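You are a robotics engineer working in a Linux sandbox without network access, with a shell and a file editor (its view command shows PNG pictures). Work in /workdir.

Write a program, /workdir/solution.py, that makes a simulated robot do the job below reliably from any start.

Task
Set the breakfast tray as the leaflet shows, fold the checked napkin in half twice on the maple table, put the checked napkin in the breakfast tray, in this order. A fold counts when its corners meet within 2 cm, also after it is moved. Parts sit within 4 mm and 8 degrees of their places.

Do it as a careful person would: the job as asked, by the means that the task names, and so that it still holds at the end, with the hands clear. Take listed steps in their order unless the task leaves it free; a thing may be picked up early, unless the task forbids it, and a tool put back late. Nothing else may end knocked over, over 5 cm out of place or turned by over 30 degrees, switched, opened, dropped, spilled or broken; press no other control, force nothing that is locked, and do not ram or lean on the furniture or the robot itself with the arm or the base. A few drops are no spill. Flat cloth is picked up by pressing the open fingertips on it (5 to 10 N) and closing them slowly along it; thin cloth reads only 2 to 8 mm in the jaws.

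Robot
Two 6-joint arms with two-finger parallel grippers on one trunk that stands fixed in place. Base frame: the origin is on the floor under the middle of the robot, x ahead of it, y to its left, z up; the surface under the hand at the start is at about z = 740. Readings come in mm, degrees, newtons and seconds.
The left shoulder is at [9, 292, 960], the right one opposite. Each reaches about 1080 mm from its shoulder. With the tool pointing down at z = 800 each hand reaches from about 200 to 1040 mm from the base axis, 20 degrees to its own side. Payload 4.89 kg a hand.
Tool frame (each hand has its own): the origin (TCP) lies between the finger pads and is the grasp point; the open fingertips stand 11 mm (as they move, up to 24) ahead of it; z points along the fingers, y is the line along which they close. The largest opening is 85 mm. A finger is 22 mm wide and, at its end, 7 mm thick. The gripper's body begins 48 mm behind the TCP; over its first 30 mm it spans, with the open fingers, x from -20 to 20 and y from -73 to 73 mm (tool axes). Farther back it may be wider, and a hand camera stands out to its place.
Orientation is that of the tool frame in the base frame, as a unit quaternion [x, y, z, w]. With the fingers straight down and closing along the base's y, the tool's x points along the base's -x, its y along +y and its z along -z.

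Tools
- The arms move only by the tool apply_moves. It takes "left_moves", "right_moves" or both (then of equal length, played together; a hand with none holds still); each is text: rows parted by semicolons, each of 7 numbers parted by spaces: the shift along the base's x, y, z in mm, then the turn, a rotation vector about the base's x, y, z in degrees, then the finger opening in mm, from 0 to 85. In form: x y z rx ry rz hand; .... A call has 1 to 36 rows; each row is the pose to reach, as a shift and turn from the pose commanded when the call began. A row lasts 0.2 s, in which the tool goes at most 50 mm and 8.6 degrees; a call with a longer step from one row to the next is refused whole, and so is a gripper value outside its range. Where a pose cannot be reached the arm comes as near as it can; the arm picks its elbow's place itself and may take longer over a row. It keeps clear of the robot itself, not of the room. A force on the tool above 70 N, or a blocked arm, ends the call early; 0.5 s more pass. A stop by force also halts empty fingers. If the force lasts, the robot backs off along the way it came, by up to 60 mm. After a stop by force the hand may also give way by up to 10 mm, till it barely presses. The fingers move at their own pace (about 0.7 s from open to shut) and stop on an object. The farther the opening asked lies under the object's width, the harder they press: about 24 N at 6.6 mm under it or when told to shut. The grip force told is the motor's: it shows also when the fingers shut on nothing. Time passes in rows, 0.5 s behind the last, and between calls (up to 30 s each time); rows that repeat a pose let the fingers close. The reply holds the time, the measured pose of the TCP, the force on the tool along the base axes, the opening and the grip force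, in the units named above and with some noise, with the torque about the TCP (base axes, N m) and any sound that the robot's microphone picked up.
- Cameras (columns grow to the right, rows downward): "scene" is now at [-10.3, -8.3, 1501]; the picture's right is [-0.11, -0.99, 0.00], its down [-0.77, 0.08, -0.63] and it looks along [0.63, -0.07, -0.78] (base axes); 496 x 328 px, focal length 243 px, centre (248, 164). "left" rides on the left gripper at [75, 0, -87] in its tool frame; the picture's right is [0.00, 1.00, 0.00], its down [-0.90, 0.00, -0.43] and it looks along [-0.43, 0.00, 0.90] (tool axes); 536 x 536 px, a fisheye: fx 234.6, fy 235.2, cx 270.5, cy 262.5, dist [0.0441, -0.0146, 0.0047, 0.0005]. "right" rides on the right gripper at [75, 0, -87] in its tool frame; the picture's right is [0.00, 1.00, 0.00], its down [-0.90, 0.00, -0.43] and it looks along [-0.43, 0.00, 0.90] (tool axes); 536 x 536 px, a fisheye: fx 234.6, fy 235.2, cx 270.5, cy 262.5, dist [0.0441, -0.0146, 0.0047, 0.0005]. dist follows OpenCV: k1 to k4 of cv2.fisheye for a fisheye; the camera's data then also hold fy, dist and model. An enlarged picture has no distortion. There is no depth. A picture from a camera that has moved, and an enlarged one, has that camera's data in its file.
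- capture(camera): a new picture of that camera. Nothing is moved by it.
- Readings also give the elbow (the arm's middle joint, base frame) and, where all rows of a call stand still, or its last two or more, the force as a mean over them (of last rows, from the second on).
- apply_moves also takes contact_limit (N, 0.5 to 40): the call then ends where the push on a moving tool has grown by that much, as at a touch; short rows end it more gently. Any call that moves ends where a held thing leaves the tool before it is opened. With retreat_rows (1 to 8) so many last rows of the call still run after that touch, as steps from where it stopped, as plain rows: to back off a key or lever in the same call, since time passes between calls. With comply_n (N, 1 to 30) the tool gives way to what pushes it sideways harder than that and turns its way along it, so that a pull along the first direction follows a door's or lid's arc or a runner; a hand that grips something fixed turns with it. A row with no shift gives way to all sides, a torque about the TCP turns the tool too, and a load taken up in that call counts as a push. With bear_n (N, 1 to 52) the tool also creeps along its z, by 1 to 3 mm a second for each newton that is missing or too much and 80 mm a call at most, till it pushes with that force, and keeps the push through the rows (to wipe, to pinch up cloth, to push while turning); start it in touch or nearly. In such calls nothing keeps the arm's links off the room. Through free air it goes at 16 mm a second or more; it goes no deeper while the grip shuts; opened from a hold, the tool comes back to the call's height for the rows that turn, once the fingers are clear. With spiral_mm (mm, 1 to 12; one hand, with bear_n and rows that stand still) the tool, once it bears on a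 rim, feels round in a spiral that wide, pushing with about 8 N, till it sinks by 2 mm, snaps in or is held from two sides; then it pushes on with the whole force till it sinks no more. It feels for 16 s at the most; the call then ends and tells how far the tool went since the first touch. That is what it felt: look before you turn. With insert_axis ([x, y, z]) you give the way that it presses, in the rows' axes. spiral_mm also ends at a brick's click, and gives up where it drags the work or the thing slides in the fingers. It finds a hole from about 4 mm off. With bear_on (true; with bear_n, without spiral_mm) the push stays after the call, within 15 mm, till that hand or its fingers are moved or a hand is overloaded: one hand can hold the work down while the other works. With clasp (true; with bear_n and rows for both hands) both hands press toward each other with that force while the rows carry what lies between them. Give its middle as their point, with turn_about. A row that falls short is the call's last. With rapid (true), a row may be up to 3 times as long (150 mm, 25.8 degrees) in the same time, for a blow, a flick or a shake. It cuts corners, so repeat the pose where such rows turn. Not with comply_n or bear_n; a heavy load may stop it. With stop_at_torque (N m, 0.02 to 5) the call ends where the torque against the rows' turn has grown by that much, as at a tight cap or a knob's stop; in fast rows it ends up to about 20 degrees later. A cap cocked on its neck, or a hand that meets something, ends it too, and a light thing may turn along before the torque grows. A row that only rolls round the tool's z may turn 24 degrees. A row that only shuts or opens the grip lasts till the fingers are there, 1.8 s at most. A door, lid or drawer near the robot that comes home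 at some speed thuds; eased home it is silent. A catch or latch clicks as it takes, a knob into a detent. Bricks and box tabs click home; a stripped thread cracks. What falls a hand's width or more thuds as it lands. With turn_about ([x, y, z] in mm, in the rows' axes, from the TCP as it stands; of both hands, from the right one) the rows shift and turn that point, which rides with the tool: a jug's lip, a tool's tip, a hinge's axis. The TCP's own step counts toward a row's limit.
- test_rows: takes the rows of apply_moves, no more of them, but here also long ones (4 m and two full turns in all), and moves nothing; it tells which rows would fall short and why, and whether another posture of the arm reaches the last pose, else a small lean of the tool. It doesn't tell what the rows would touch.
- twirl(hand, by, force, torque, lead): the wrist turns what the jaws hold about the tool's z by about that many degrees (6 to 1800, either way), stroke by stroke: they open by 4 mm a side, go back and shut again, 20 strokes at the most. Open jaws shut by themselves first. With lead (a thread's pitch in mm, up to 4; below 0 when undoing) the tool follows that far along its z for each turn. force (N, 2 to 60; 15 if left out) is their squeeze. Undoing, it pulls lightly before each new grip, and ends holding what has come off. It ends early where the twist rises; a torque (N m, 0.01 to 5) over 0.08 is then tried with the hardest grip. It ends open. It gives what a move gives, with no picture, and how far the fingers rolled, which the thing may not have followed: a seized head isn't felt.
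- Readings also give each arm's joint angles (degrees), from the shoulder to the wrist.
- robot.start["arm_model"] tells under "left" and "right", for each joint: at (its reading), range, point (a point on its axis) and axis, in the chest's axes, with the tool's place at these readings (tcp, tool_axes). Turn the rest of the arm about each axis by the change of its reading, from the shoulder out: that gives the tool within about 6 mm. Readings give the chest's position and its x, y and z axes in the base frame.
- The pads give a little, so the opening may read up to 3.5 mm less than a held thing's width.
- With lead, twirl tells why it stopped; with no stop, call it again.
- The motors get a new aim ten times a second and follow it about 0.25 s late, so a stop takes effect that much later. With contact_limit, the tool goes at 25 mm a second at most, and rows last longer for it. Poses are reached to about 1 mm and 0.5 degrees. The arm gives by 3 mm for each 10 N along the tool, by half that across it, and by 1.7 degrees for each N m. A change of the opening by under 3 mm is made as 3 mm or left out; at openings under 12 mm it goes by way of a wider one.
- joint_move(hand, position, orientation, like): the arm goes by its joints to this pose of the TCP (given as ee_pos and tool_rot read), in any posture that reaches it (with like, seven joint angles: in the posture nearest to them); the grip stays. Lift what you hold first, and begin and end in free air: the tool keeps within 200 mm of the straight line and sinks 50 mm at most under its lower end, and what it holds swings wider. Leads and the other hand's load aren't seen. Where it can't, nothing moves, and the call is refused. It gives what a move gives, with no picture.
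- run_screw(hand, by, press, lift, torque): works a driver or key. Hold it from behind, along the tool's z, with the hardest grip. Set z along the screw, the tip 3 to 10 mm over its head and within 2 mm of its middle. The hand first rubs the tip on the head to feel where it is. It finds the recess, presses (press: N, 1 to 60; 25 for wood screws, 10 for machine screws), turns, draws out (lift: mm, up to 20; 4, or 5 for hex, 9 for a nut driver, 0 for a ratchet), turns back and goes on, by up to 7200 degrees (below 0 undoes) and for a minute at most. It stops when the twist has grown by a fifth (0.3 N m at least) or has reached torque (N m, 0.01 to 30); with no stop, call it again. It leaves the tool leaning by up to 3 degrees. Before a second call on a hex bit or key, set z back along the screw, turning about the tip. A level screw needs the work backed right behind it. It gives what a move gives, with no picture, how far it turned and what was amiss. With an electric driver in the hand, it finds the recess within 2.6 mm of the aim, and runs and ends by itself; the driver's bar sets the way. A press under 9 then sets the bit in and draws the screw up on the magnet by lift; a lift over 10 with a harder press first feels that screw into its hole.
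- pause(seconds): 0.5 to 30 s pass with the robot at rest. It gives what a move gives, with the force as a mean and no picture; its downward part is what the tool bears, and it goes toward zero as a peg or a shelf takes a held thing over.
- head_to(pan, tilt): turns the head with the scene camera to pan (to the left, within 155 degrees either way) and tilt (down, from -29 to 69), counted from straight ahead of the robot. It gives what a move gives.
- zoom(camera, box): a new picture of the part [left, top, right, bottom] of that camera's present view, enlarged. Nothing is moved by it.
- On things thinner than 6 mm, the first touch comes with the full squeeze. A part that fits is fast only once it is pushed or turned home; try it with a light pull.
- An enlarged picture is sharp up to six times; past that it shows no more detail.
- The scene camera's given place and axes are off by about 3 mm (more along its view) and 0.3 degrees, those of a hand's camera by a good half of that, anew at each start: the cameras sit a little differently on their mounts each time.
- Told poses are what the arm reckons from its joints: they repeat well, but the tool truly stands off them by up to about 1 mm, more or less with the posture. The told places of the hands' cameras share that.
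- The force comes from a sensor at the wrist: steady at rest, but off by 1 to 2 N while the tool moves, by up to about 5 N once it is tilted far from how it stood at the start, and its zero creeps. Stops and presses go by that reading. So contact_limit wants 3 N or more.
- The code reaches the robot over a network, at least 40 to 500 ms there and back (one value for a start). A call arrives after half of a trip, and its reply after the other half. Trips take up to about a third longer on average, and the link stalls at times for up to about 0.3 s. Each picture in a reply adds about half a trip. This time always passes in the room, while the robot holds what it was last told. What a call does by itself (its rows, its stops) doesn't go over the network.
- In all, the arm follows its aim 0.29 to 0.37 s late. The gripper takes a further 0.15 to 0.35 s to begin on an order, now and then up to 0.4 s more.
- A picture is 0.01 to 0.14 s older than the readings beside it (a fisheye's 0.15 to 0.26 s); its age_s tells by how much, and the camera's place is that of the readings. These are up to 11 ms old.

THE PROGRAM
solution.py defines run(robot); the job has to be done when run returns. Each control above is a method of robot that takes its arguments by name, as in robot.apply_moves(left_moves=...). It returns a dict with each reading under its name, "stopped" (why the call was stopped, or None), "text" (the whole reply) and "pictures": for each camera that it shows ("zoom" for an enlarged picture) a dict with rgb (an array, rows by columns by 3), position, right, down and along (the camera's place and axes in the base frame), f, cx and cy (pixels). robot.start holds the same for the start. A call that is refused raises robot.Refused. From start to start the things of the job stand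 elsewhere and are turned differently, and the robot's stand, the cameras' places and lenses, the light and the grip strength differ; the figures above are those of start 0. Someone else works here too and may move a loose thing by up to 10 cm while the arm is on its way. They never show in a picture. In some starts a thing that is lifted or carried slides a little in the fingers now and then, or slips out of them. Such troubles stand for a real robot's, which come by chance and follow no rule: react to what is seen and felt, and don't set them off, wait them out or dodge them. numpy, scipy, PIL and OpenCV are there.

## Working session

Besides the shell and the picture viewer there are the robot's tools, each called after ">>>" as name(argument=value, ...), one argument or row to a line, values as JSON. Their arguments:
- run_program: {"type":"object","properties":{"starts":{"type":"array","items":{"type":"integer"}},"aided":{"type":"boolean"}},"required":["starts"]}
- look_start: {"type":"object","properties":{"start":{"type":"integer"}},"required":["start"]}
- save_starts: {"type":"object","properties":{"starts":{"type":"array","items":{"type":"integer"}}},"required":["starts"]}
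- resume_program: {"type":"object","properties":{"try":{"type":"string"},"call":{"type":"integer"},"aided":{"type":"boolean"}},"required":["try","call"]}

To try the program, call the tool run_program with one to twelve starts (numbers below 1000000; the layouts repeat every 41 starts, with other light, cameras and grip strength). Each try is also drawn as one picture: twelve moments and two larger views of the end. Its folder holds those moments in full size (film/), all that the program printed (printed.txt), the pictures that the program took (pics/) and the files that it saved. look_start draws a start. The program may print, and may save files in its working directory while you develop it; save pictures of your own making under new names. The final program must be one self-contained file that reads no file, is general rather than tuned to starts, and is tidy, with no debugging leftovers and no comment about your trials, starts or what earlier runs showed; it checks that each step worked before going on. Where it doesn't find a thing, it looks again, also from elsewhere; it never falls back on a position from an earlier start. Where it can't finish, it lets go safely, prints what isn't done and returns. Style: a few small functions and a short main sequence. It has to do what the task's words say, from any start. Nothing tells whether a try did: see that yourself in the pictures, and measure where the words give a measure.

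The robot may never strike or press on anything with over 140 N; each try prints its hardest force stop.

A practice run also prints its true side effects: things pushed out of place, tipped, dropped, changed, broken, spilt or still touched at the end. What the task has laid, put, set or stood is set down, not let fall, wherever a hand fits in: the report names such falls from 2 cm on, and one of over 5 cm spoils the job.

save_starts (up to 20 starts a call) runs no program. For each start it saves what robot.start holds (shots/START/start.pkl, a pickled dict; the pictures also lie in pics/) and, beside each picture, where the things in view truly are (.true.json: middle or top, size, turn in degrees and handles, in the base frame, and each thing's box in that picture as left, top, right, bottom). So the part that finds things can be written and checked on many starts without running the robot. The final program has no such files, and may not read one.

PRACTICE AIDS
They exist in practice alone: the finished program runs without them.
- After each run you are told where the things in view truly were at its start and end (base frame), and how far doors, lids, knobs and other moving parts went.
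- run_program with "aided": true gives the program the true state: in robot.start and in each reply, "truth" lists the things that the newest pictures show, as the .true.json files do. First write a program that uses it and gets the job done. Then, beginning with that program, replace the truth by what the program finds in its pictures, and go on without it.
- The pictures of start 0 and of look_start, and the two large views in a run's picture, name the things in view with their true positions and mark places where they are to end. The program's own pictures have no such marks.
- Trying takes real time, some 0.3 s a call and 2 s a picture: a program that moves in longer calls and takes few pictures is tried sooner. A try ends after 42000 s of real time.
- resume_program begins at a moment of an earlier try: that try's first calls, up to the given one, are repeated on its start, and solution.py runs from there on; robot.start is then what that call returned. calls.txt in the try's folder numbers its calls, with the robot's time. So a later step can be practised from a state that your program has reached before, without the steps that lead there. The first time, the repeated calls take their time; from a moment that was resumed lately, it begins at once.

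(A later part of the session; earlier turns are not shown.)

```bash
cd /workdir; sed -n 60,253p src/b2_set.py; cat dev/fake2.py | cut -c1-220; sed -n 185,208p src/b_tray.py
```

```text
    return rig.zoom('right', point, half, point[2])


def calibrate(rig, bench):
    """See one hole from two sides. That tells how the cameras sit on their mounts and where the tray truly is."""
    for _ in range(3):
        k = min(range(4), key=lambda k: stretch(bench.tray.hole(k)))
        hole, seen, turns = np.array([*bench.tray.hole(k), BLOCK]), [], []
        for turn in (60, -60):
            rig.travel(right=inward(aim(hole, LOOK, outward(hole) + turn, 0, 70), max(0.0, stretch(hole) - 860)))
            seen.append(see_hole(glance(rig, hole), k, hole[:2], 30))
            turns.append(rig.rotation('right').as_matrix()[:2, :2])
        if all(xy is not None for xy in seen) and dist(*seen) < 11:
            rig.offset['right'][:2] = np.linalg.solve(turns[0] - turns[1], seen[1] - seen[0])
            rig.offset['scene'][:2] = seen[0] + turns[0] @ rig.offset['right'][:2] - hole[:2]
            bench.tray.centre += rig.offset['scene'][:2]
            return
        find_tray_again(rig, bench)
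    raise Trouble('the holes of the breakfast tray are not to be seen')


def find_part(rig, bench, kind, count, barren):
    """The foot of the nearest of `count` loose parts of a kind, away from the `barren` places.

    It is looked for on the side tray first, then all over the table.
    """
    elsewhere = [bench.front + (x, y) for y in (0, -250, 250, -500, 500) for x in (370, 130, 610)]
    for k, xy in enumerate([bench.side.centre] * 2 + elsewhere):
        if k == 1:
            park(rig)
        feet = see_parts(rig.zoom('scene', xy, 160, FLOOR + 30), kind, np.array([*xy, FLOOR]), 190, 0.8)
        feet = [foot[:2] for foot in feet if foot[0] > bench.front[0] + 20 and all(dist(foot[:2], p) > 35 for p in barren)]
        if feet:
            xy = min(feet[:count], key=stretch)
            return np.array([*xy, bench.ground(xy)])
    raise Trouble(f'no loose {kind.name} is to be seen')


def grips(rig, kind):
    return rig.grip['right'] < kind.width - 3.5 < rig.width('right') < max(kind.width, kind.height) + 3


def pick_up(rig, kind, foot, yaw, tilt):
    waist = foot + (0, 0, kind.waist)
    rig.move(step=45, right=aim(waist, kind.ahead + 42, yaw, tilt))
    if not rig.move(contact_limit=6, right=aim(waist, kind.ahead, yaw, tilt)):
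        rig.move(right=pose(grip=kind.width - SQUEEZE))
    return grips(rig, kind)


def backed(rig, distance):
    """The right hand's way point that far back along its fingers."""
    way = rig.pose('right')
    way[:3] -= attitude(way).apply([0, 0, distance])
    return way


def withdraw(rig, kind):
    rig.move(right=pose(grip=max(kind.width, rig.width('right')) + 10))
    rig.move(right=backed(rig, LOOK - 15))


def carry(rig, point, yaw, tilt):
    """Lift the held part and take it to where the hand looks at a place."""
    lift, hover = np.array([0, 0, 25, 0, 0, 0, 0]), aim(point, LOOK, yaw, tilt)
    first = [rig.pose('right') + lift, backed(rig, 90) + lift] if rig.position('right')[2] < 860 else []
    rig.insist(step=45, right=[*first, inward(hover), hover])


def lower(rig, kind, foot, yaw, tilt):
    """Lower the held part to a place, feeling for the hole where it lands on the rim; tells where it got down."""
    def above(height):
        return aim(foot + (0, 0, kind.waist + height), kind.ahead, yaw, tilt)

    def offset():
        return rig.position('right') - above(0)[:3]

    rig.insist(step=45, right=[above(60), above(30)])
    rig.move(contact_limit=4, right=above(-12))
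    if kind is not EGG and offset()[2] > 4:
        rig.move(contact_limit=8, right=above(-3))
    if kind is not EGG and offset()[2] > 6:
        rig.move(right=[pose(), pose()], bear_n=8, spiral_mm=4, insert_axis=[0, 0, -1])
    return foot + offset() * (1, 1, 0) if offset()[2] < (16 if kind is EGG else 9) else None


def see_seat(rig, bench, kind, k, yaw, tilt):
    """Carry the held part over its hole; tells where its foot is to go, if the hole, or the cup in it, is seen."""
    point = np.array([*bench.tray.hole(k), RIM if kind is EGG else BLOCK])
    carry(rig, point, yaw, tilt)
    picture = glance(rig, point)
    if kind is not EGG:
        xy = see_hole(picture, k, point[:2], 18)
        return None if xy is None else np.array([*xy, FLOOR])
    for cup in see_parts(picture, CUP, np.r_[point[:2], FLOOR], 18):
        return (bench.seats[k] if dist(cup, bench.seats[k]) < 5 else cup) + (0, 0, EGG_SEAT)
    return None


def look_at_egg(rig, centre, turns):
    pictures = []
    for turn in turns:
        rig.travel(right=[pose(z=max(rig.position('right')[2], 885)), aim(centre, 85, outward(centre) + turn, 30, 85)])
        pictures.append(glance(rig, centre, 45))
    rig.move(right=pose(z=910))
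    return see_egg(pictures, centre, RIM)


def turn_egg(rig, centre, slant):
    """Grip an egg just above its cup's rim and take back its slant, as far as the hand can swing."""
    angle, out = min(np.linalg.norm(slant) - 3, 38), outward(centre)
    yaw = out + 30 + wrap(bearing(slant) - out - 30, 180)
    swings = np.outer(np.array([0, angle]) - min(angle / 2, 5), unit(slant))
    swings += heading(out) * max(0.0, (stretch(centre) - 912) / 4.4 - (swings @ heading(out)).min())
    before, after = swings @ np.transpose([heading(yaw), heading(yaw + 90)])
    depth = max(1.5, centre[2] - RIM - 0.8 - np.radians(np.abs(before)) @ (11, 24))

    def around(swing, height, grip=KEEP):
        return aim(centre + (0, 0, height), finger_length(EGG.width) - depth, yaw, swing[0], grip, swing[1])

    rig.travel(right=inward(around(before, 85, EGG.width + 9), 20))
    rig.move(step=35, right=around(before, 25))
    rig.move(contact_limit=4, right=around(before, 0))
    rig.move(right=pose(grip=EGG.width - SQUEEZE))
    if grips(rig, EGG):
        rig.move(right=[around(before, 1.5 + angle / 5), around(after, 1.5 + angle / 5)])
        rig.move(step=3, contact_limit=3, right=around(after, 0))
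    rig.move(right=pose(grip=EGG.width + 9))
    rig.move(right=[backed(rig, 35), inward(backed(rig, 70), 20)])


def sits(rig, kind, foot):
    """Where a part is seen to sit, if it is at its place.

    An egg rolls against its cup's wall, and is turned till it is upright enough.
    """
    waist = foot + (0, 0, kind.waist)
    if kind is not EGG:
        return next(iter(see_shapes(glance(rig, waist), kind, foot, 6)), None)
    for allowed in (6.5, 7, 7.2, 7.4, 7.6, 7.8, *[8] * 8):
        seen = look_at_egg(rig, waist, (-10, 70)) or look_at_egg(rig, waist, (45, -35))
        if seen is None or np.linalg.norm(seen[1]) < allowed:
            return seen and foot
        centre, slant = seen
        centre[2] = max(waist[2], centre[2] - 1.5) if np.linalg.norm(slant) > 40 else waist[2]
        turn_egg(rig, centre, slant)
    raise Trouble('an egg does not stay upright in its cup')


def put_in(rig, bench, kind, k, tilt):
    """Lower the held part into hole `k`, or into the cup there; tells where its foot is, if it went in."""
    for again in (False, True):
        if again:
            find_tray_again(rig, bench)
        row = easy_yaw('right', bench.tray.hole(k), bench.tray.yaw)
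        yaw = float(np.clip(outward(bench.tray.hole(k)), row - 45, row + 45))
        seat = see_seat(rig, bench, kind, k, yaw, tilt)
        if not grips(rig, kind):
            break
        if seat is not None:
            return lower(rig, kind, seat, yaw, tilt)
    return None


def set_part(rig, bench, kind, k, count):
    """Put one of `count` loose parts of a kind in its place and see that it sits there."""
    barren = [bench.tray.hole(i) for i in range(4)]
    for skew in (0, 0, 0, 35, -35, 70, 0):
        guess = find_part(rig, bench, kind, count, barren)
        tilt = float(np.clip((max(stretch(guess), stretch(bench.tray.hole(k)) + 10) - 875) / 4.6, 0, 33))
        yaw = outward(guess) + skew * (1 - tilt / 40)
        rig.travel(right=aim(guess + (0, 0, kind.waist), LOOK, yaw, tilt, kind.width + 24))
        feet = see_parts(glance(rig, guess + (0, 0, kind.waist)), kind, guess, 32)
        if not feet:
            barren.append(guess[:2])
        seat = put_in(rig, bench, kind, k, tilt) if feet and pick_up(rig, kind, feet[0], yaw, tilt) else None
        if seat is None and grips(rig, kind):
            carry(rig, feet[0] + (0, 0, kind.waist), yaw, tilt)
            lower(rig, kind, feet[0], yaw, tilt)
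        withdraw(rig, kind)
        seat = None if seat is None else sits(rig, kind, seat)
        if seat is not None:
            bench.note_seat(k, seat)
            return rig.travel(right=inward(rig.pose('right')))
        park(rig)
    raise Trouble(f'a {kind.name} is not in its place')


def set_tray(rig, bench):
    """As on the leaflet: a cup in each wide hole, an egg in each cup, then the salt, and the pepper at the end."""
    calibrate(rig, bench)
    far, near = sorted((0, 1), key=lambda k: -stretch(bench.tray.hole(k)))
    for kind, k, count in ((CUP, far, 2), (CUP, near, 1), (EGG, far, 2), (EGG, near, 1), (SALT, 2, 1), (PEPPER, 3, 1)):
        set_part(rig, bench, kind, k, count)
"""dry run of the tray code with perception replaced by the truth"""
import sys; sys.path.insert(0,'/workdir/dev')
from fake import *
spec=importlib.util.spec_from_file_location('sol','/workdir/solution.py'); m=importlib.util.module_from_spec(spec); spec.loader.exec_module(m)
for n in map(int,sys.argv[1:]):
    os.chdir(tempfile.mkdtemp()); f=Fake(n); T=f.start['truth']; am=f.apply_moves; m.RIG.clear(); m.TRUTH.clear()
    def apply_moves(**k):
        r=am(**k); w=r['right_gripper_width']-4; r['right_gripper_width']=w+4.5 if round(w,1) in (43.5,35.5,24.5) else w; return r
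    f.apply_moves=apply_moves
    P={k:[np.array([*t['centre'][:2],m.FLOOR]) for t in T if t['name']==v] for k,v in m.NAME.items()}
    def see_parts(p,kind,foot,radius,scale=0.5):
        if radius<100: return [np.array(foot,float)]
        return list(P[kind.name])
    pk=m.pick_up
    def pick_up(rig,kind,foot,*a):
        P[kind.name]=[q for q in P[kind.name] if m.dist(q[:2],foot[:2])>5]; return pk(rig,kind,foot,*a)
    D=np.random.default_rng(n); cnt=[0]
    def see_egg(p,g,rim): cnt[0]+=1; return (np.array(g),m.heading(D.uniform(0,360))*[30,10,3][(cnt[0]-1)%3])
    keep=m.see_parts,m.see_hole,m.see_egg,m.find_bench,m.pick_up
    m.see_parts,m.see_hole,m.see_egg,m.find_bench,m.pick_up=see_parts,lambda p,k,xy,r:np.array(xy),see_egg,lambda rig:(m.park(rig),(m.true_bench(),0))[1],pick_up
    m.run(f); m.pick_up=pk; print(n,open('log.txt').read()[-(2500 if len(sys.argv)==2 else 26):].strip())


def see_shapes(picture, kind, foot, radius, scale=0.5):
    """The feet of the upright parts of a kind's shape within `radius` of `foot`."""
    shaker = kind in (SALT, PEPPER)
    top = Top([picture], foot, radius + 55, foot[2] + (kind.height if shaker else kind.waist), scale)
    if shaker:
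        score = dot_rings(top)
    else:
        tint = -top.red - top.yellow if kind is CUP else top.red
        score = contrast(tint, silhouette(top, kind.profile, foot), 3 * scale)
    score = np.where(morph(top.seen, cv2.MORPH_ERODE, 30 / scale), score, 0)
    return [np.array([*xy, foot[2]]) for xy in peaks(top, score, foot, radius, kind.clear)]


def see_parts(picture, kind, foot, radius, scale=0.5):
    return [seen for seen in see_shapes(picture, kind, foot, radius, scale)
            if kind not in (SALT, PEPPER) or is_white(picture, seen[:2], seen[2]) == (kind is SALT)]


def see_hole(picture, k, xy, radius):
    top = Top([picture], xy, radius + 32, BLOCK, 0.4)
    return next(iter(peaks(top, hole_score(top, k, 0.8), xy, radius, 0.25)), None)
```

```bash
cd /workdir; ls; wc -l src/*.py solution.py
```

```text
__pycache__
dev
old
pics
runs
shots
solution.py
src
start0
view
   265 src/a_base.py
   253 src/b2_set.py
   264 src/b_tray.py
   238 src/c_see.py
   410 src/d_act.py
   210 src/e_napkin.py
    26 src/f_main.py
  1801 solution.py
  3467 total
```

```bash
cd /workdir; cat src/a_base.py src/c_see.py
```

```text
"""Set the breakfast tray, fold the checked napkin twice and lay it in the tray."""
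from dataclasses import dataclass, field
from itertools import permutations, product

import cv2
import numpy as np
from scipy import ndimage
from scipy.optimize import least_squares
from scipy.spatial.transform import Rotation

HANDS = ('left', 'right')
SIGN = {'left': 1, 'right': -1}
KEEP = np.nan
TABLE = 740.0           # height of the table top
TOUCH = TABLE + 24.5    # height of the TCP when nearly shut fingertips rest on the table
ARM_BASE = {'left': np.array([60.0, 420.0]), 'right': np.array([60.0, -420.0])}
PARK = {'left': (400, 480), 'right': (400, -600)}
HIGH = 1065.0           # height of a parked hand


class Trouble(Exception):
    """A step cannot be finished."""


# ---------------------------------------------------------------- plane geometry

def unit(v):
    return np.asarray(v, float) / np.linalg.norm(v)


def perp(v):
    return np.array([-v[1], v[0]])


def heading(degrees):
    return np.array([np.cos(np.radians(degrees)), np.sin(np.radians(degrees))])


def bearing(v):
    return float(np.degrees(np.arctan2(v[1], v[0])))


def wrap(value, period):
    return (value + period / 2) % period - period / 2


def dist(a, b):
    return float(np.linalg.norm(np.subtract(a, b)))


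# ---------------------------------------------------------------- arms and cameras

def pose(xy=(KEEP, KEEP), z=KEEP, yaw=KEEP, tilt=KEEP, lean=KEEP, grip=KEEP):
    """A hand's way point; what is left out stays as it is.

    The fingers point down and close across the heading `yaw`. `tilt` swings them toward that
    heading, `lean` swings them to its left. The camera sits on the side opposite the heading.
    """
    return np.array([xy[0], xy[1], z, yaw, tilt, lean, grip], float)


def attitude(p):
    return Rotation.from_euler('ZXY', [p[3], p[5], 180 - p[4]], degrees=True)


def aim(point, back, yaw, tilt, grip=KEEP, lean=0.0):
    """The way point from which the fingers point at a place, `back` mm away."""
    way = pose(point[:2], point[2], yaw, tilt, lean, grip)
    way[:3] -= attitude(way).apply([0, 0, back])
    return way


def finger_length(opening):
    """How far the fingertips stand ahead of the TCP."""
    return float(np.interp(opening, (0, 41, 60, 72, 85), (TOUCH - TABLE, 23.5, 20.5, 16.7, 11)))


def easy_yaw(hand, xy, yaw):
    """Of the two headings that close the fingers along the same line, the one that suits the arm."""
    outward = bearing(xy - ARM_BASE[hand])
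    return outward + wrap(yaw - outward, 180)


def project(picture, points):
    d = np.asarray(points, float) - picture['position']
    x, y, z = d @ picture['right'], d @ picture['down'], d @ picture['along']
    if picture.get('model') == 'fisheye':
        radius = np.hypot(x, y) + 1e-9
        angle = np.arctan2(radius, z)
        scale = angle * np.polyval([*picture['dist'][::-1], 1], angle ** 2) / radius
    else:
        scale = 1 / np.maximum(z, 1e-3)
    return np.stack([picture['cx'] + picture['f'] * x * scale,
                     picture['cy'] + picture.get('fy', picture['f']) * y * scale], -1)


class Rig:
    """The robot, driven by absolute way points."""

    def __init__(self, robot):
        self.robot, self.reply = robot, robot.start
        self.yaw = {hand: 0.0 for hand in HANDS}
        self.grip = {hand: min(85.0, self.width(hand)) for hand in HANDS}
        self.cameras = dict(robot.start['pictures'])
        self.mounted = {hand: (self.position(hand), self.rotation(hand)) for hand in HANDS}
        self.offset = {camera: np.zeros(3) for camera in (*HANDS, 'scene')}

    def position(self, hand):
        return np.array(self.reply[hand + '_ee_pos'], float)

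    def rotation(self, hand):
        return Rotation.from_quat(self.reply[hand + '_tool_rot'])

    def width(self, hand):
        return self.reply[hand + '_gripper_width']

    def pose(self, hand):
        upright = self.rotation(hand) * Rotation.from_euler('Y', -180, degrees=True)
        yaw, lean, tilt = upright.as_euler('ZXY', degrees=True)
        yaw = self.yaw[hand] + wrap(yaw - self.yaw[hand], 360)
        return np.array([*self.position(hand), yaw, -tilt, lean, self.grip[hand]])

    def move(self, step=40, left=None, right=None, **options):
        """Take one hand or both through way points; tells why the move stopped early, if it did."""
        ways = {hand: np.atleast_2d(way) for hand, way in zip(HANDS, (left, right)) if way is not None}
        rapid = options.get('rapid')
        paths = {hand: [self.pose(hand)] for hand in ways}
        for k in range(max(map(len, ways.values()))):
            legs = {hand: np.nan_to_num((way[k] if k < len(way) else pose()) - paths[hand][-1])
                    for hand, way in ways.items()}
            count = max(max(np.linalg.norm(leg[:3]) / step, np.abs(leg[3:6]).sum() / (20 if rapid else 8))
                        for leg in legs.values())
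            count = max(1, int(np.ceil(count)))
            for hand, leg in legs.items():
                start = paths[hand][-1]
                paths[hand] += [start + leg * (i + 1) / count for i in range(count)]
                if rapid:
                    paths[hand].append(start + leg)
        for first in range(1, len(next(iter(paths.values()))), 36):
            stopped = self.send({hand: path[first:first + 36] for hand, path in paths.items()}, options)
            if stopped:
                return stopped
        return None

    def travel(self, **ways):
        """A quick move through free air."""
        return self.move(step=100, rapid=True, **ways)

    def insist(self, step=40, **ways):
        """A move that goes on to its last way point when it is cut short, as by a slip."""
        if self.move(step, **ways):
            self.move(step, **{hand: np.atleast_2d(way)[-1] for hand, way in ways.items()})

    def rows(self, paths):
        rows = {}
        for hand, path in paths.items():
            origin, back, turn, table = self.position(hand), self.rotation(hand).inv(), np.zeros(3), []
            for way in path:
                short = (attitude(way) * back).as_rotvec(degrees=True)
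                turn = min(short, short * (1 - 360 / max(np.linalg.norm(short), 1)), key=lambda v: dist(v, turn))
                table.append((*(way[:3] - origin), *turn, np.clip(np.nan_to_num(way[6], nan=self.grip[hand]), 0, 85)))
            rows[hand + '_moves'] = '; '.join(' '.join(f'{v:.2f}' for v in row) for row in table)
        return rows

    def reaches(self, **paths):
        return 'fall short' not in self.robot.test_rows(**self.rows(paths))['text']

    def send(self, paths, options):
        self.reply = self.robot.apply_moves(**self.rows(paths), **options)
        for hand, path in paths.items():
            self.yaw[hand], self.grip[hand] = path[-1][3], path[-1][6]
        return self.reply['stopped']

    def capture(self, camera):
        self.cameras[camera] = self.robot.capture(camera=camera)['pictures'][camera]
        if camera in HANDS:
            self.mounted[camera] = self.position(camera), self.rotation(camera)
        return self.cameras[camera]

    def camera(self, name):
        """A camera's data at its present place."""
        data = dict(self.cameras[name])
        if name in HANDS:
            origin, rotation = self.mounted[name]
            turn = self.rotation(name) * rotation.inv()
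            data.update({axis: turn.apply(np.array(data[axis])) for axis in ('right', 'down', 'along')})
            data['position'] = self.position(name) + turn.apply(data['position'] - origin)
        return data

    def zoom(self, camera, xy, half, z=TABLE):
        """An enlarged picture of a level square."""
        data = self.camera(camera)
        seen = project(data, [(xy[0] + a, xy[1] + b, z) for a in (-half, half) for b in (-half, half)])
        size = np.array(data['rgb'].shape[1::-1])
        low = np.clip(seen.min(0), 0, size - 24)
        high = np.clip(seen.max(0), low + 24, size)
        picture = dict(self.robot.zoom(camera=camera, box=[int(v) for v in (*low, *high)])['pictures']['zoom'])
        offset = self.offset[camera]
        picture['position'] = picture['position'] + (self.rotation(camera).apply(offset) if camera in HANDS else offset)
        return picture

    def tiles(self, camera, xy, half, z=TABLE):
        """The same in four quarters, for more detail."""
        steps = (-half / 2, half / 2)
        return [self.zoom(camera, (xy[0] + a, xy[1] + b), half / 2 + 12, z) for a in steps for b in steps]


# ---------------------------------------------------------------- top views

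def blur(image, sigma):
    return cv2.GaussianBlur(np.asarray(image, np.float32), (0, 0), sigma)


def morph(mask, operation, radius):
    disc = cv2.getStructuringElement(cv2.MORPH_ELLIPSE, (2 * int(radius) + 1,) * 2)
    return cv2.morphologyEx(mask.astype(np.uint8), operation, disc) > 0


def away(mask):
    return cv2.distanceTransform((~mask).astype(np.uint8), cv2.DIST_L2, 5)


def largest(mask, weight=None):
    labels, count = ndimage.label(mask)
    if not count:
        return mask
    return labels == 1 + np.argmax(ndimage.sum(mask if weight is None else weight, labels, range(1, count + 1)))


class Top:
    """Pictures laid on a level plane; rows run along x, columns along y.

    `light`, `red` and `yellow` are logarithms of the brightness and of two colour ratios, less
    their values on the bare table, so they depend neither on exposure nor on colour cast.
    """

    def __init__(self, pictures, centre, half, z=TABLE + 2, scale=1.0):
        self.z, self.scale, self.origin = z, scale, np.asarray(centre[:2], float) - half
        self.eye = np.asarray(pictures[0]['position'])
        steps = np.arange(int(2 * half / scale)) * scale
        grid = np.broadcast_arrays(self.origin[0] + steps[:, None], self.origin[1] + steps[None, :], float(z))
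        total = weight = 0
        for picture in pictures:
            u, v = np.moveaxis(project(picture, np.stack(grid, -1)) - 0.5, -1, 0).astype(np.float32)
            rows, columns = picture['rgb'].shape[:2]
            share = np.clip(np.minimum(np.minimum(u, columns - 1 - u), np.minimum(v, rows - 1 - v)), 0, 40)
            total = total + share[..., None] * cv2.remap(np.ascontiguousarray(picture['rgb']), u, v, cv2.INTER_LINEAR)
            weight = weight + share
        self.seen = weight > 0
        self.rgb = total / np.maximum(weight, 1e-6)[..., None]
        level = np.clip(blur(self.rgb, 1) / 255, 0.02, 0.985)
        r, g, b = np.moveaxis(np.log(level) - 0.18 * np.log(1 - level ** 4), -1, 0)
        rough = blur(np.abs(blur(g - b, 2) - blur(g - b, 8)), 6)
        plain = self.seen & (rough < 0.035) & (g - b > 0.15)
        plain = plain if plain.any() else np.ones_like(plain)
        bare = plain & (r > np.percentile(r[plain], 80) - 0.25)
        self.light, self.red, self.yellow = (c - np.median(c[bare]) for c in (r, r - g, g - b))

    def world(self, cells):
        return self.origin + np.asarray(cells, float) * self.scale

    def at(self, image, xy):
        cells = (np.asarray(xy) - self.origin) / self.scale
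        flat = cells.reshape(-1, 2).T
        return ndimage.map_coordinates(np.asarray(image, np.float32), flat, order=1).reshape(cells.shape[:-1])


# ---------------------------------------------------------------- seeing the napkin

SIDE = 293.0    # length of the napkin's side
CHECK = 33.5    # period of its pattern
BORDER = 4.4    # a hem runs this far outside the middle of a stripe
WHOLE = 7.5     # the tip of a corner that lies flat is nearer than this to the outline
ROUGH = 20.0    # the same measure for a corner that is only guessed at
ACROSS = np.linspace(2, 2 + CHECK, 16, endpoint=False)


@dataclass
class Corner:
    """A square corner; the cloth lies between its side `first` and the side left of that.

    `flaw` is how much of its tip is missing, as when it is curled.
    """
    tip: np.ndarray
    first: np.ndarray
    flaw: float = 0.0

    @property
    def second(self):
        return perp(self.first)

    @property
    def inward(self):
        return unit(self.first + self.second)


@dataclass
class Hem:
    """A straight piece of the napkin's own border, with the cloth on its left."""
    start: np.ndarray
    end: np.ndarray
    quality: float

    @property
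    def along(self):
        return unit(self.end - self.start)

    @property
    def length(self):
        return dist(self.start, self.end)


def cloth_mask(top):
    """Where the napkin is. Its colours lie on one curve from white to yellow; wood is redder."""
    lit = top.seen & (top.light > -1.3)
    tint = np.clip(top.yellow, -0.3, 0.7)
    curve = np.array([-0.23, 0.36, -0.055])
    dots = morph(lit & (top.yellow > 0.26) & (top.red - np.polyval(curve, tint) < 0.07), cv2.MORPH_OPEN, 2 / top.scale)
    dots &= largest(away(dots) * top.scale < 24, dots)
    if dots.sum() * top.scale ** 2 < 400:
        return None
    gap = away(dots) * top.scale
    core = morph(dots, cv2.MORPH_CLOSE, 20 / top.scale) & lit
    curve[1:] += np.polyfit(tint[core], (top.red - np.polyval(curve, tint))[core], 1)
    shade = top.light - blur(top.light * dots, 14 / top.scale) / (blur(dots, 14 / top.scale) + 1e-12)
    features = np.dstack([70 + 900 * (top.red - np.polyval(curve, tint)),
                          120 + 150 * np.minimum(top.yellow, -0.22), 120 + 25 * np.clip(shade, -3, 0.2)])
    labels = np.where((gap > 32) | ~top.seen, cv2.GC_BGD, cv2.GC_PR_BGD).astype(np.uint8)
    labels[core | (lit & (gap < 24) & (features[..., 0] < 88) & (shade > -0.3))] = cv2.GC_PR_FGD
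    labels[morph(dots, cv2.MORPH_ERODE, 2 / top.scale) | morph(core, cv2.MORPH_ERODE, 10 / top.scale)] = cv2.GC_FGD
    box = ndimage.find_objects((gap < 48).astype(int))[0]
    part = np.ascontiguousarray(labels[box])
    cv2.setRNGSeed(0)
    cv2.grabCut(np.ascontiguousarray(features[box].clip(0, 255).astype(np.uint8)), part, None,
                np.zeros((1, 65)), np.zeros((1, 65)), 2, cv2.GC_INIT_WITH_MASK)
    labels[box] = part
    return ndimage.binary_fill_holes(largest(morph(labels & 1, cv2.MORPH_OPEN, 2 / top.scale)))


def straight_runs(outline, tolerance=4.0, least=45):
    count, ring, runs, last = len(outline), np.vstack([outline, outline]), [], 0
    for first in range(count):
        last, grew = max(last, first + 2), False
        while last + 1 < first + count:
            chord = ring[first:last + 2] - ring[first]
            if np.abs(chord @ perp(chord[-1])).max() >= tolerance * np.linalg.norm(chord[-1]):
                break
            last, grew = last + 1, True
        if grew and dist(ring[last], ring[first]) >= least:
            runs.append(ring[first:last + 1])
    return runs


def hem_offset(wave):
    """How far a hem lies from the line at which the phase of the stripes was taken."""
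    return wrap(np.angle(wave) * CHECK / (2 * np.pi) - BORDER, CHECK / 2)


class Cloth:
    """The napkin in a top view: its outline, hems and corners."""

    def __init__(self, top, mask):
        self.top, self.mask = top, mask.astype(np.float32)
        self.pattern = np.clip(1 - np.exp(-top.yellow - 0.24), 0, 0.62)
        self.pattern /= np.percentile(self.pattern[mask], 90)
        self.centre = top.world(np.argwhere(mask).mean(0))
        self.openness = mask.sum() * (top.scale / SIDE) ** 2
        self.outline = self.trace(mask)
        self.hems = self.find_hems()
        self.corners = self.find_corners()

    def trace(self, mask, spacing=3.0):
        contour = max(cv2.findContours(mask.astype(np.uint8), cv2.RETR_EXTERNAL, cv2.CHAIN_APPROX_NONE)[0], key=len)
        ring = self.top.world(ndimage.gaussian_filter1d(contour[:, 0, ::-1].astype(float), 2, axis=0, mode='wrap'))
        if cv2.contourArea(ring.astype(np.float32), oriented=True) < 0:
            ring = ring[::-1]
        ring = np.vstack([ring, ring[:1]])
        run = np.r_[0, np.cumsum(np.linalg.norm(np.diff(ring, axis=0), axis=1))]
        return np.stack([np.interp(np.arange(0, run[-1], spacing), run, c) for c in ring.T], 1)

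    def covers(self, xy):
        return self.top.at(self.mask, xy) > 0.5

    def gap(self, xy):
        return np.linalg.norm(self.outline - xy, axis=1).min()

    def weave(self, origin, along, lengths, depths=ACROSS):
        """Complex amplitudes of the stripes that run along a strip and of those that cross it."""
        strip = self.top.at(self.pattern, origin + lengths[:, None, None] * along + depths[None, :, None] * perp(along))
        strip = (strip - strip.mean()) / 0.16
        return (np.mean(strip * np.exp(2j * np.pi * depths / CHECK)[None, :]),
                np.mean(strip * np.exp(2j * np.pi * lengths / CHECK)[:, None]))

    def hem_along(self, run):
        """The hem that a straight run of the outline follows; None where it is a mere fold."""
        middle = run[2:-2].mean(0)
        along = np.linalg.svd(run[2:-2] - middle, full_matrices=False)[2][0]
        along *= np.sign(along @ (run[-1] - run[0]))
        lengths = np.arange((run[0] - middle) @ along, (run[-1] - middle) @ along, 2.0)
        waves = {turn: self.weave(middle, heading(bearing(along) + turn), lengths)[0] for turn in range(-10, 11)}
        turn = max(waves, key=lambda t: abs(waves[t]))
        wave = waves[turn]
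        if abs(wave) < 0.55 or abs(hem_offset(wave)) > 4 or abs(np.radians(turn)) * np.ptp(lengths) > 9:
            return None
        along = heading(bearing(along) + turn)
        line = middle + perp(along) * hem_offset(wave) + np.arange(lengths[0] - 25, lengths[-1] + 25)[:, None] * along
        line = line[largest(self.covers(line + 7 * perp(along)) & ~self.covers(line - 9 * perp(along)))]
        return Hem(line[0], line[-1], abs(wave)) if len(line) > 40 else None

    def corner_at(self, guess, first_side):
        """The napkin's own corner near a place, if the cloth lies flat there, left of `first_side`."""
        sides = [heading(bearing(first_side) + turn) for turn in range(-12, 13, 2)]
        x = max(sides, key=lambda side: np.abs(self.weave(guess, side, ACROSS)).sum())
        y, waves = perp(x), np.array(self.weave(guess, x, ACROSS))
        if np.abs(waves).min() < 0.55 or np.abs(hem_offset(waves)).max() > 5.5:
            return None
        corner = guess + y * hem_offset(waves[0]) + x * hem_offset(waves[1])
        out = np.arange(10, 45, 3.0)[:, None]
        inside, outside = (self.covers(corner + np.vstack([out * x + d * y, out * y + d * x])).mean() for d in (6, -6))
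        return Corner(corner, x, self.gap(corner)) if inside > 0.9 and outside < 0.1 else None

    def find_corners(self):
        """The napkin's own corners: those seen as such, and those where two hems would meet."""
        found = [self.corner_at(*end) for hem in self.hems for end in ((hem.start, hem.along), (hem.end, perp(hem.along)))]
        for before, after in permutations(self.hems, 2):
            if perp(before.along) @ after.along > 0.95:
                tip = before.end + before.along * np.linalg.solve(np.c_[before.along, after.along], after.start - before.end)[0]
                if max(dist(tip, before.end), dist(tip, after.start)) < 50:
                    found.append(Corner(tip, after.along, max(WHOLE, self.gap(tip))))
        kept = []
        for corner in filter(None, found):
            if all(dist(corner.tip, known.tip) > 20 for known in kept):
                kept.append(corner)
        return kept

    def yellow_hems(self, corner):
        """How many of a corner's hems run along a yellow stripe; that differs by one between neighbouring corners."""
        offsets = np.angle(self.weave(corner.tip, corner.first, ACROSS)) * CHECK / (2 * np.pi) - BORDER
        return int(np.sum(np.abs(wrap(offsets, CHECK)) < CHECK / 4))

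    def rough_corner(self, hem, way):
        """Where the cloth ends along a hem's line, behind its start (1) or past its end (-1), taken as a corner."""
        along, inward = way * hem.along, perp(hem.along)
        known = [corner for corner in self.corners if dist(corner.tip, (hem.start, hem.end)[way < 0]) < 50]
        if known:
            return known[0]
        steps = np.mgrid[-220:30:3, -12:36:3].reshape(2, -1).T
        tips = (hem.start, hem.end)[way < 0] + steps @ np.array([along, inward])
        room = self.covers(tips[:, None] + np.array([(4, 28), (14, 4), (34, 4), (14, 52)]) @ np.array([along, inward])).all(1)
        return Corner(tips[np.argmin(np.where(room, steps @ (1, 1.3), np.inf))], along if way > 0 else inward, ROUGH)

    def outer_corner(self, guess, first_side):
        """The square corner of the outline near a place, whether hems or folds make it."""
        ring, outward = self.outline, -unit(first_side + perp(first_side))
        near = np.linalg.norm(ring - guess, axis=1) < 70
        if not near.any():
            return None
        ring = np.roll(ring, -np.argmax(np.where(near, ring @ outward, -np.inf)), 0)
        ahead, behind = ring[4:22], ring[-21:-3]

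        def misfit(x):
            offsets = np.r_[ahead @ perp(x) - np.median(ahead @ perp(x)), behind @ x - np.median(behind @ x)]
            return np.abs(offsets).mean()

        x = min((heading(bearing(first_side) + turn) for turn in range(-25, 26)), key=misfit)
        tip = x * np.median(behind @ x) + perp(x) * np.median(ahead @ perp(x))
        return Corner(tip, x, self.gap(tip)) if misfit(x) < 4 else None

    def box(self):
        """The corners of the rectangle that fits the outline best, and how far most of the outline strays from it."""
        ring, tangents = self.outline, np.roll(self.outline, -3, 0) - np.roll(self.outline, 3, 0)
        tangents = tangents @ (1, 1j)
        yaw = np.degrees(np.angle(np.sum(tangents ** 4))) / 4
        sides = [heading(yaw + 90 * k) for k in range(4)]
        lines = [np.median(ring[np.abs(np.angle(tangents / (side @ (1, 1j)))) < np.pi / 4] @ perp(side)) for side in sides]
        depth = np.min([ring @ perp(side) - line for side, line in zip(sides, lines)], 0)
        return ([Corner(perp(sides[k]) * lines[k] + perp(sides[k - 1]) * lines[k - 1], sides[k]) for k in range(4)],
                np.percentile(np.abs(depth), 92))

    def find_hems(self):
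        found, kept = filter(None, map(self.hem_along, straight_runs(self.outline))), []
        for hem in sorted(found, key=lambda h: -h.length * min(h.quality, 0.9)):
            middle = (hem.start + hem.end) / 2
            if not any(k.along @ hem.along > 0.9 and 0 < (middle - k.start) @ k.along < k.length for k in kept):
                kept.append(hem)
        return kept


def see_edge(cloth, guess):
    """Where along x the table's front edge runs, from the step in brightness and colour beside the napkin."""
    top = cloth.top
    band = np.abs(top.origin[0] + np.arange(len(top.light)) * top.scale - guess) < 22
    bare = ~morph(cloth.mask, cv2.MORPH_DILATE, 12)[band].any(0) & top.seen[band].all(0)
    if not band.any() or bare.sum() * top.scale < 40:
        return guess
    step = sum(np.abs(np.median(np.gradient(image[:, bare], axis=0), axis=1)) for image in (top.light, top.red, top.yellow))
    return top.world((np.argmax(blur(step[:, None], 1)[:, 0] * band), 0))[0]


def see_cloth(pictures, centre, half, z=TABLE + 2, scale=1.0):
    top = Top(pictures, centre, half, z, scale)
    mask = cloth_mask(top)
    return Cloth(top, mask) if mask is not None and mask.sum() * scale ** 2 > 1500 else None
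```

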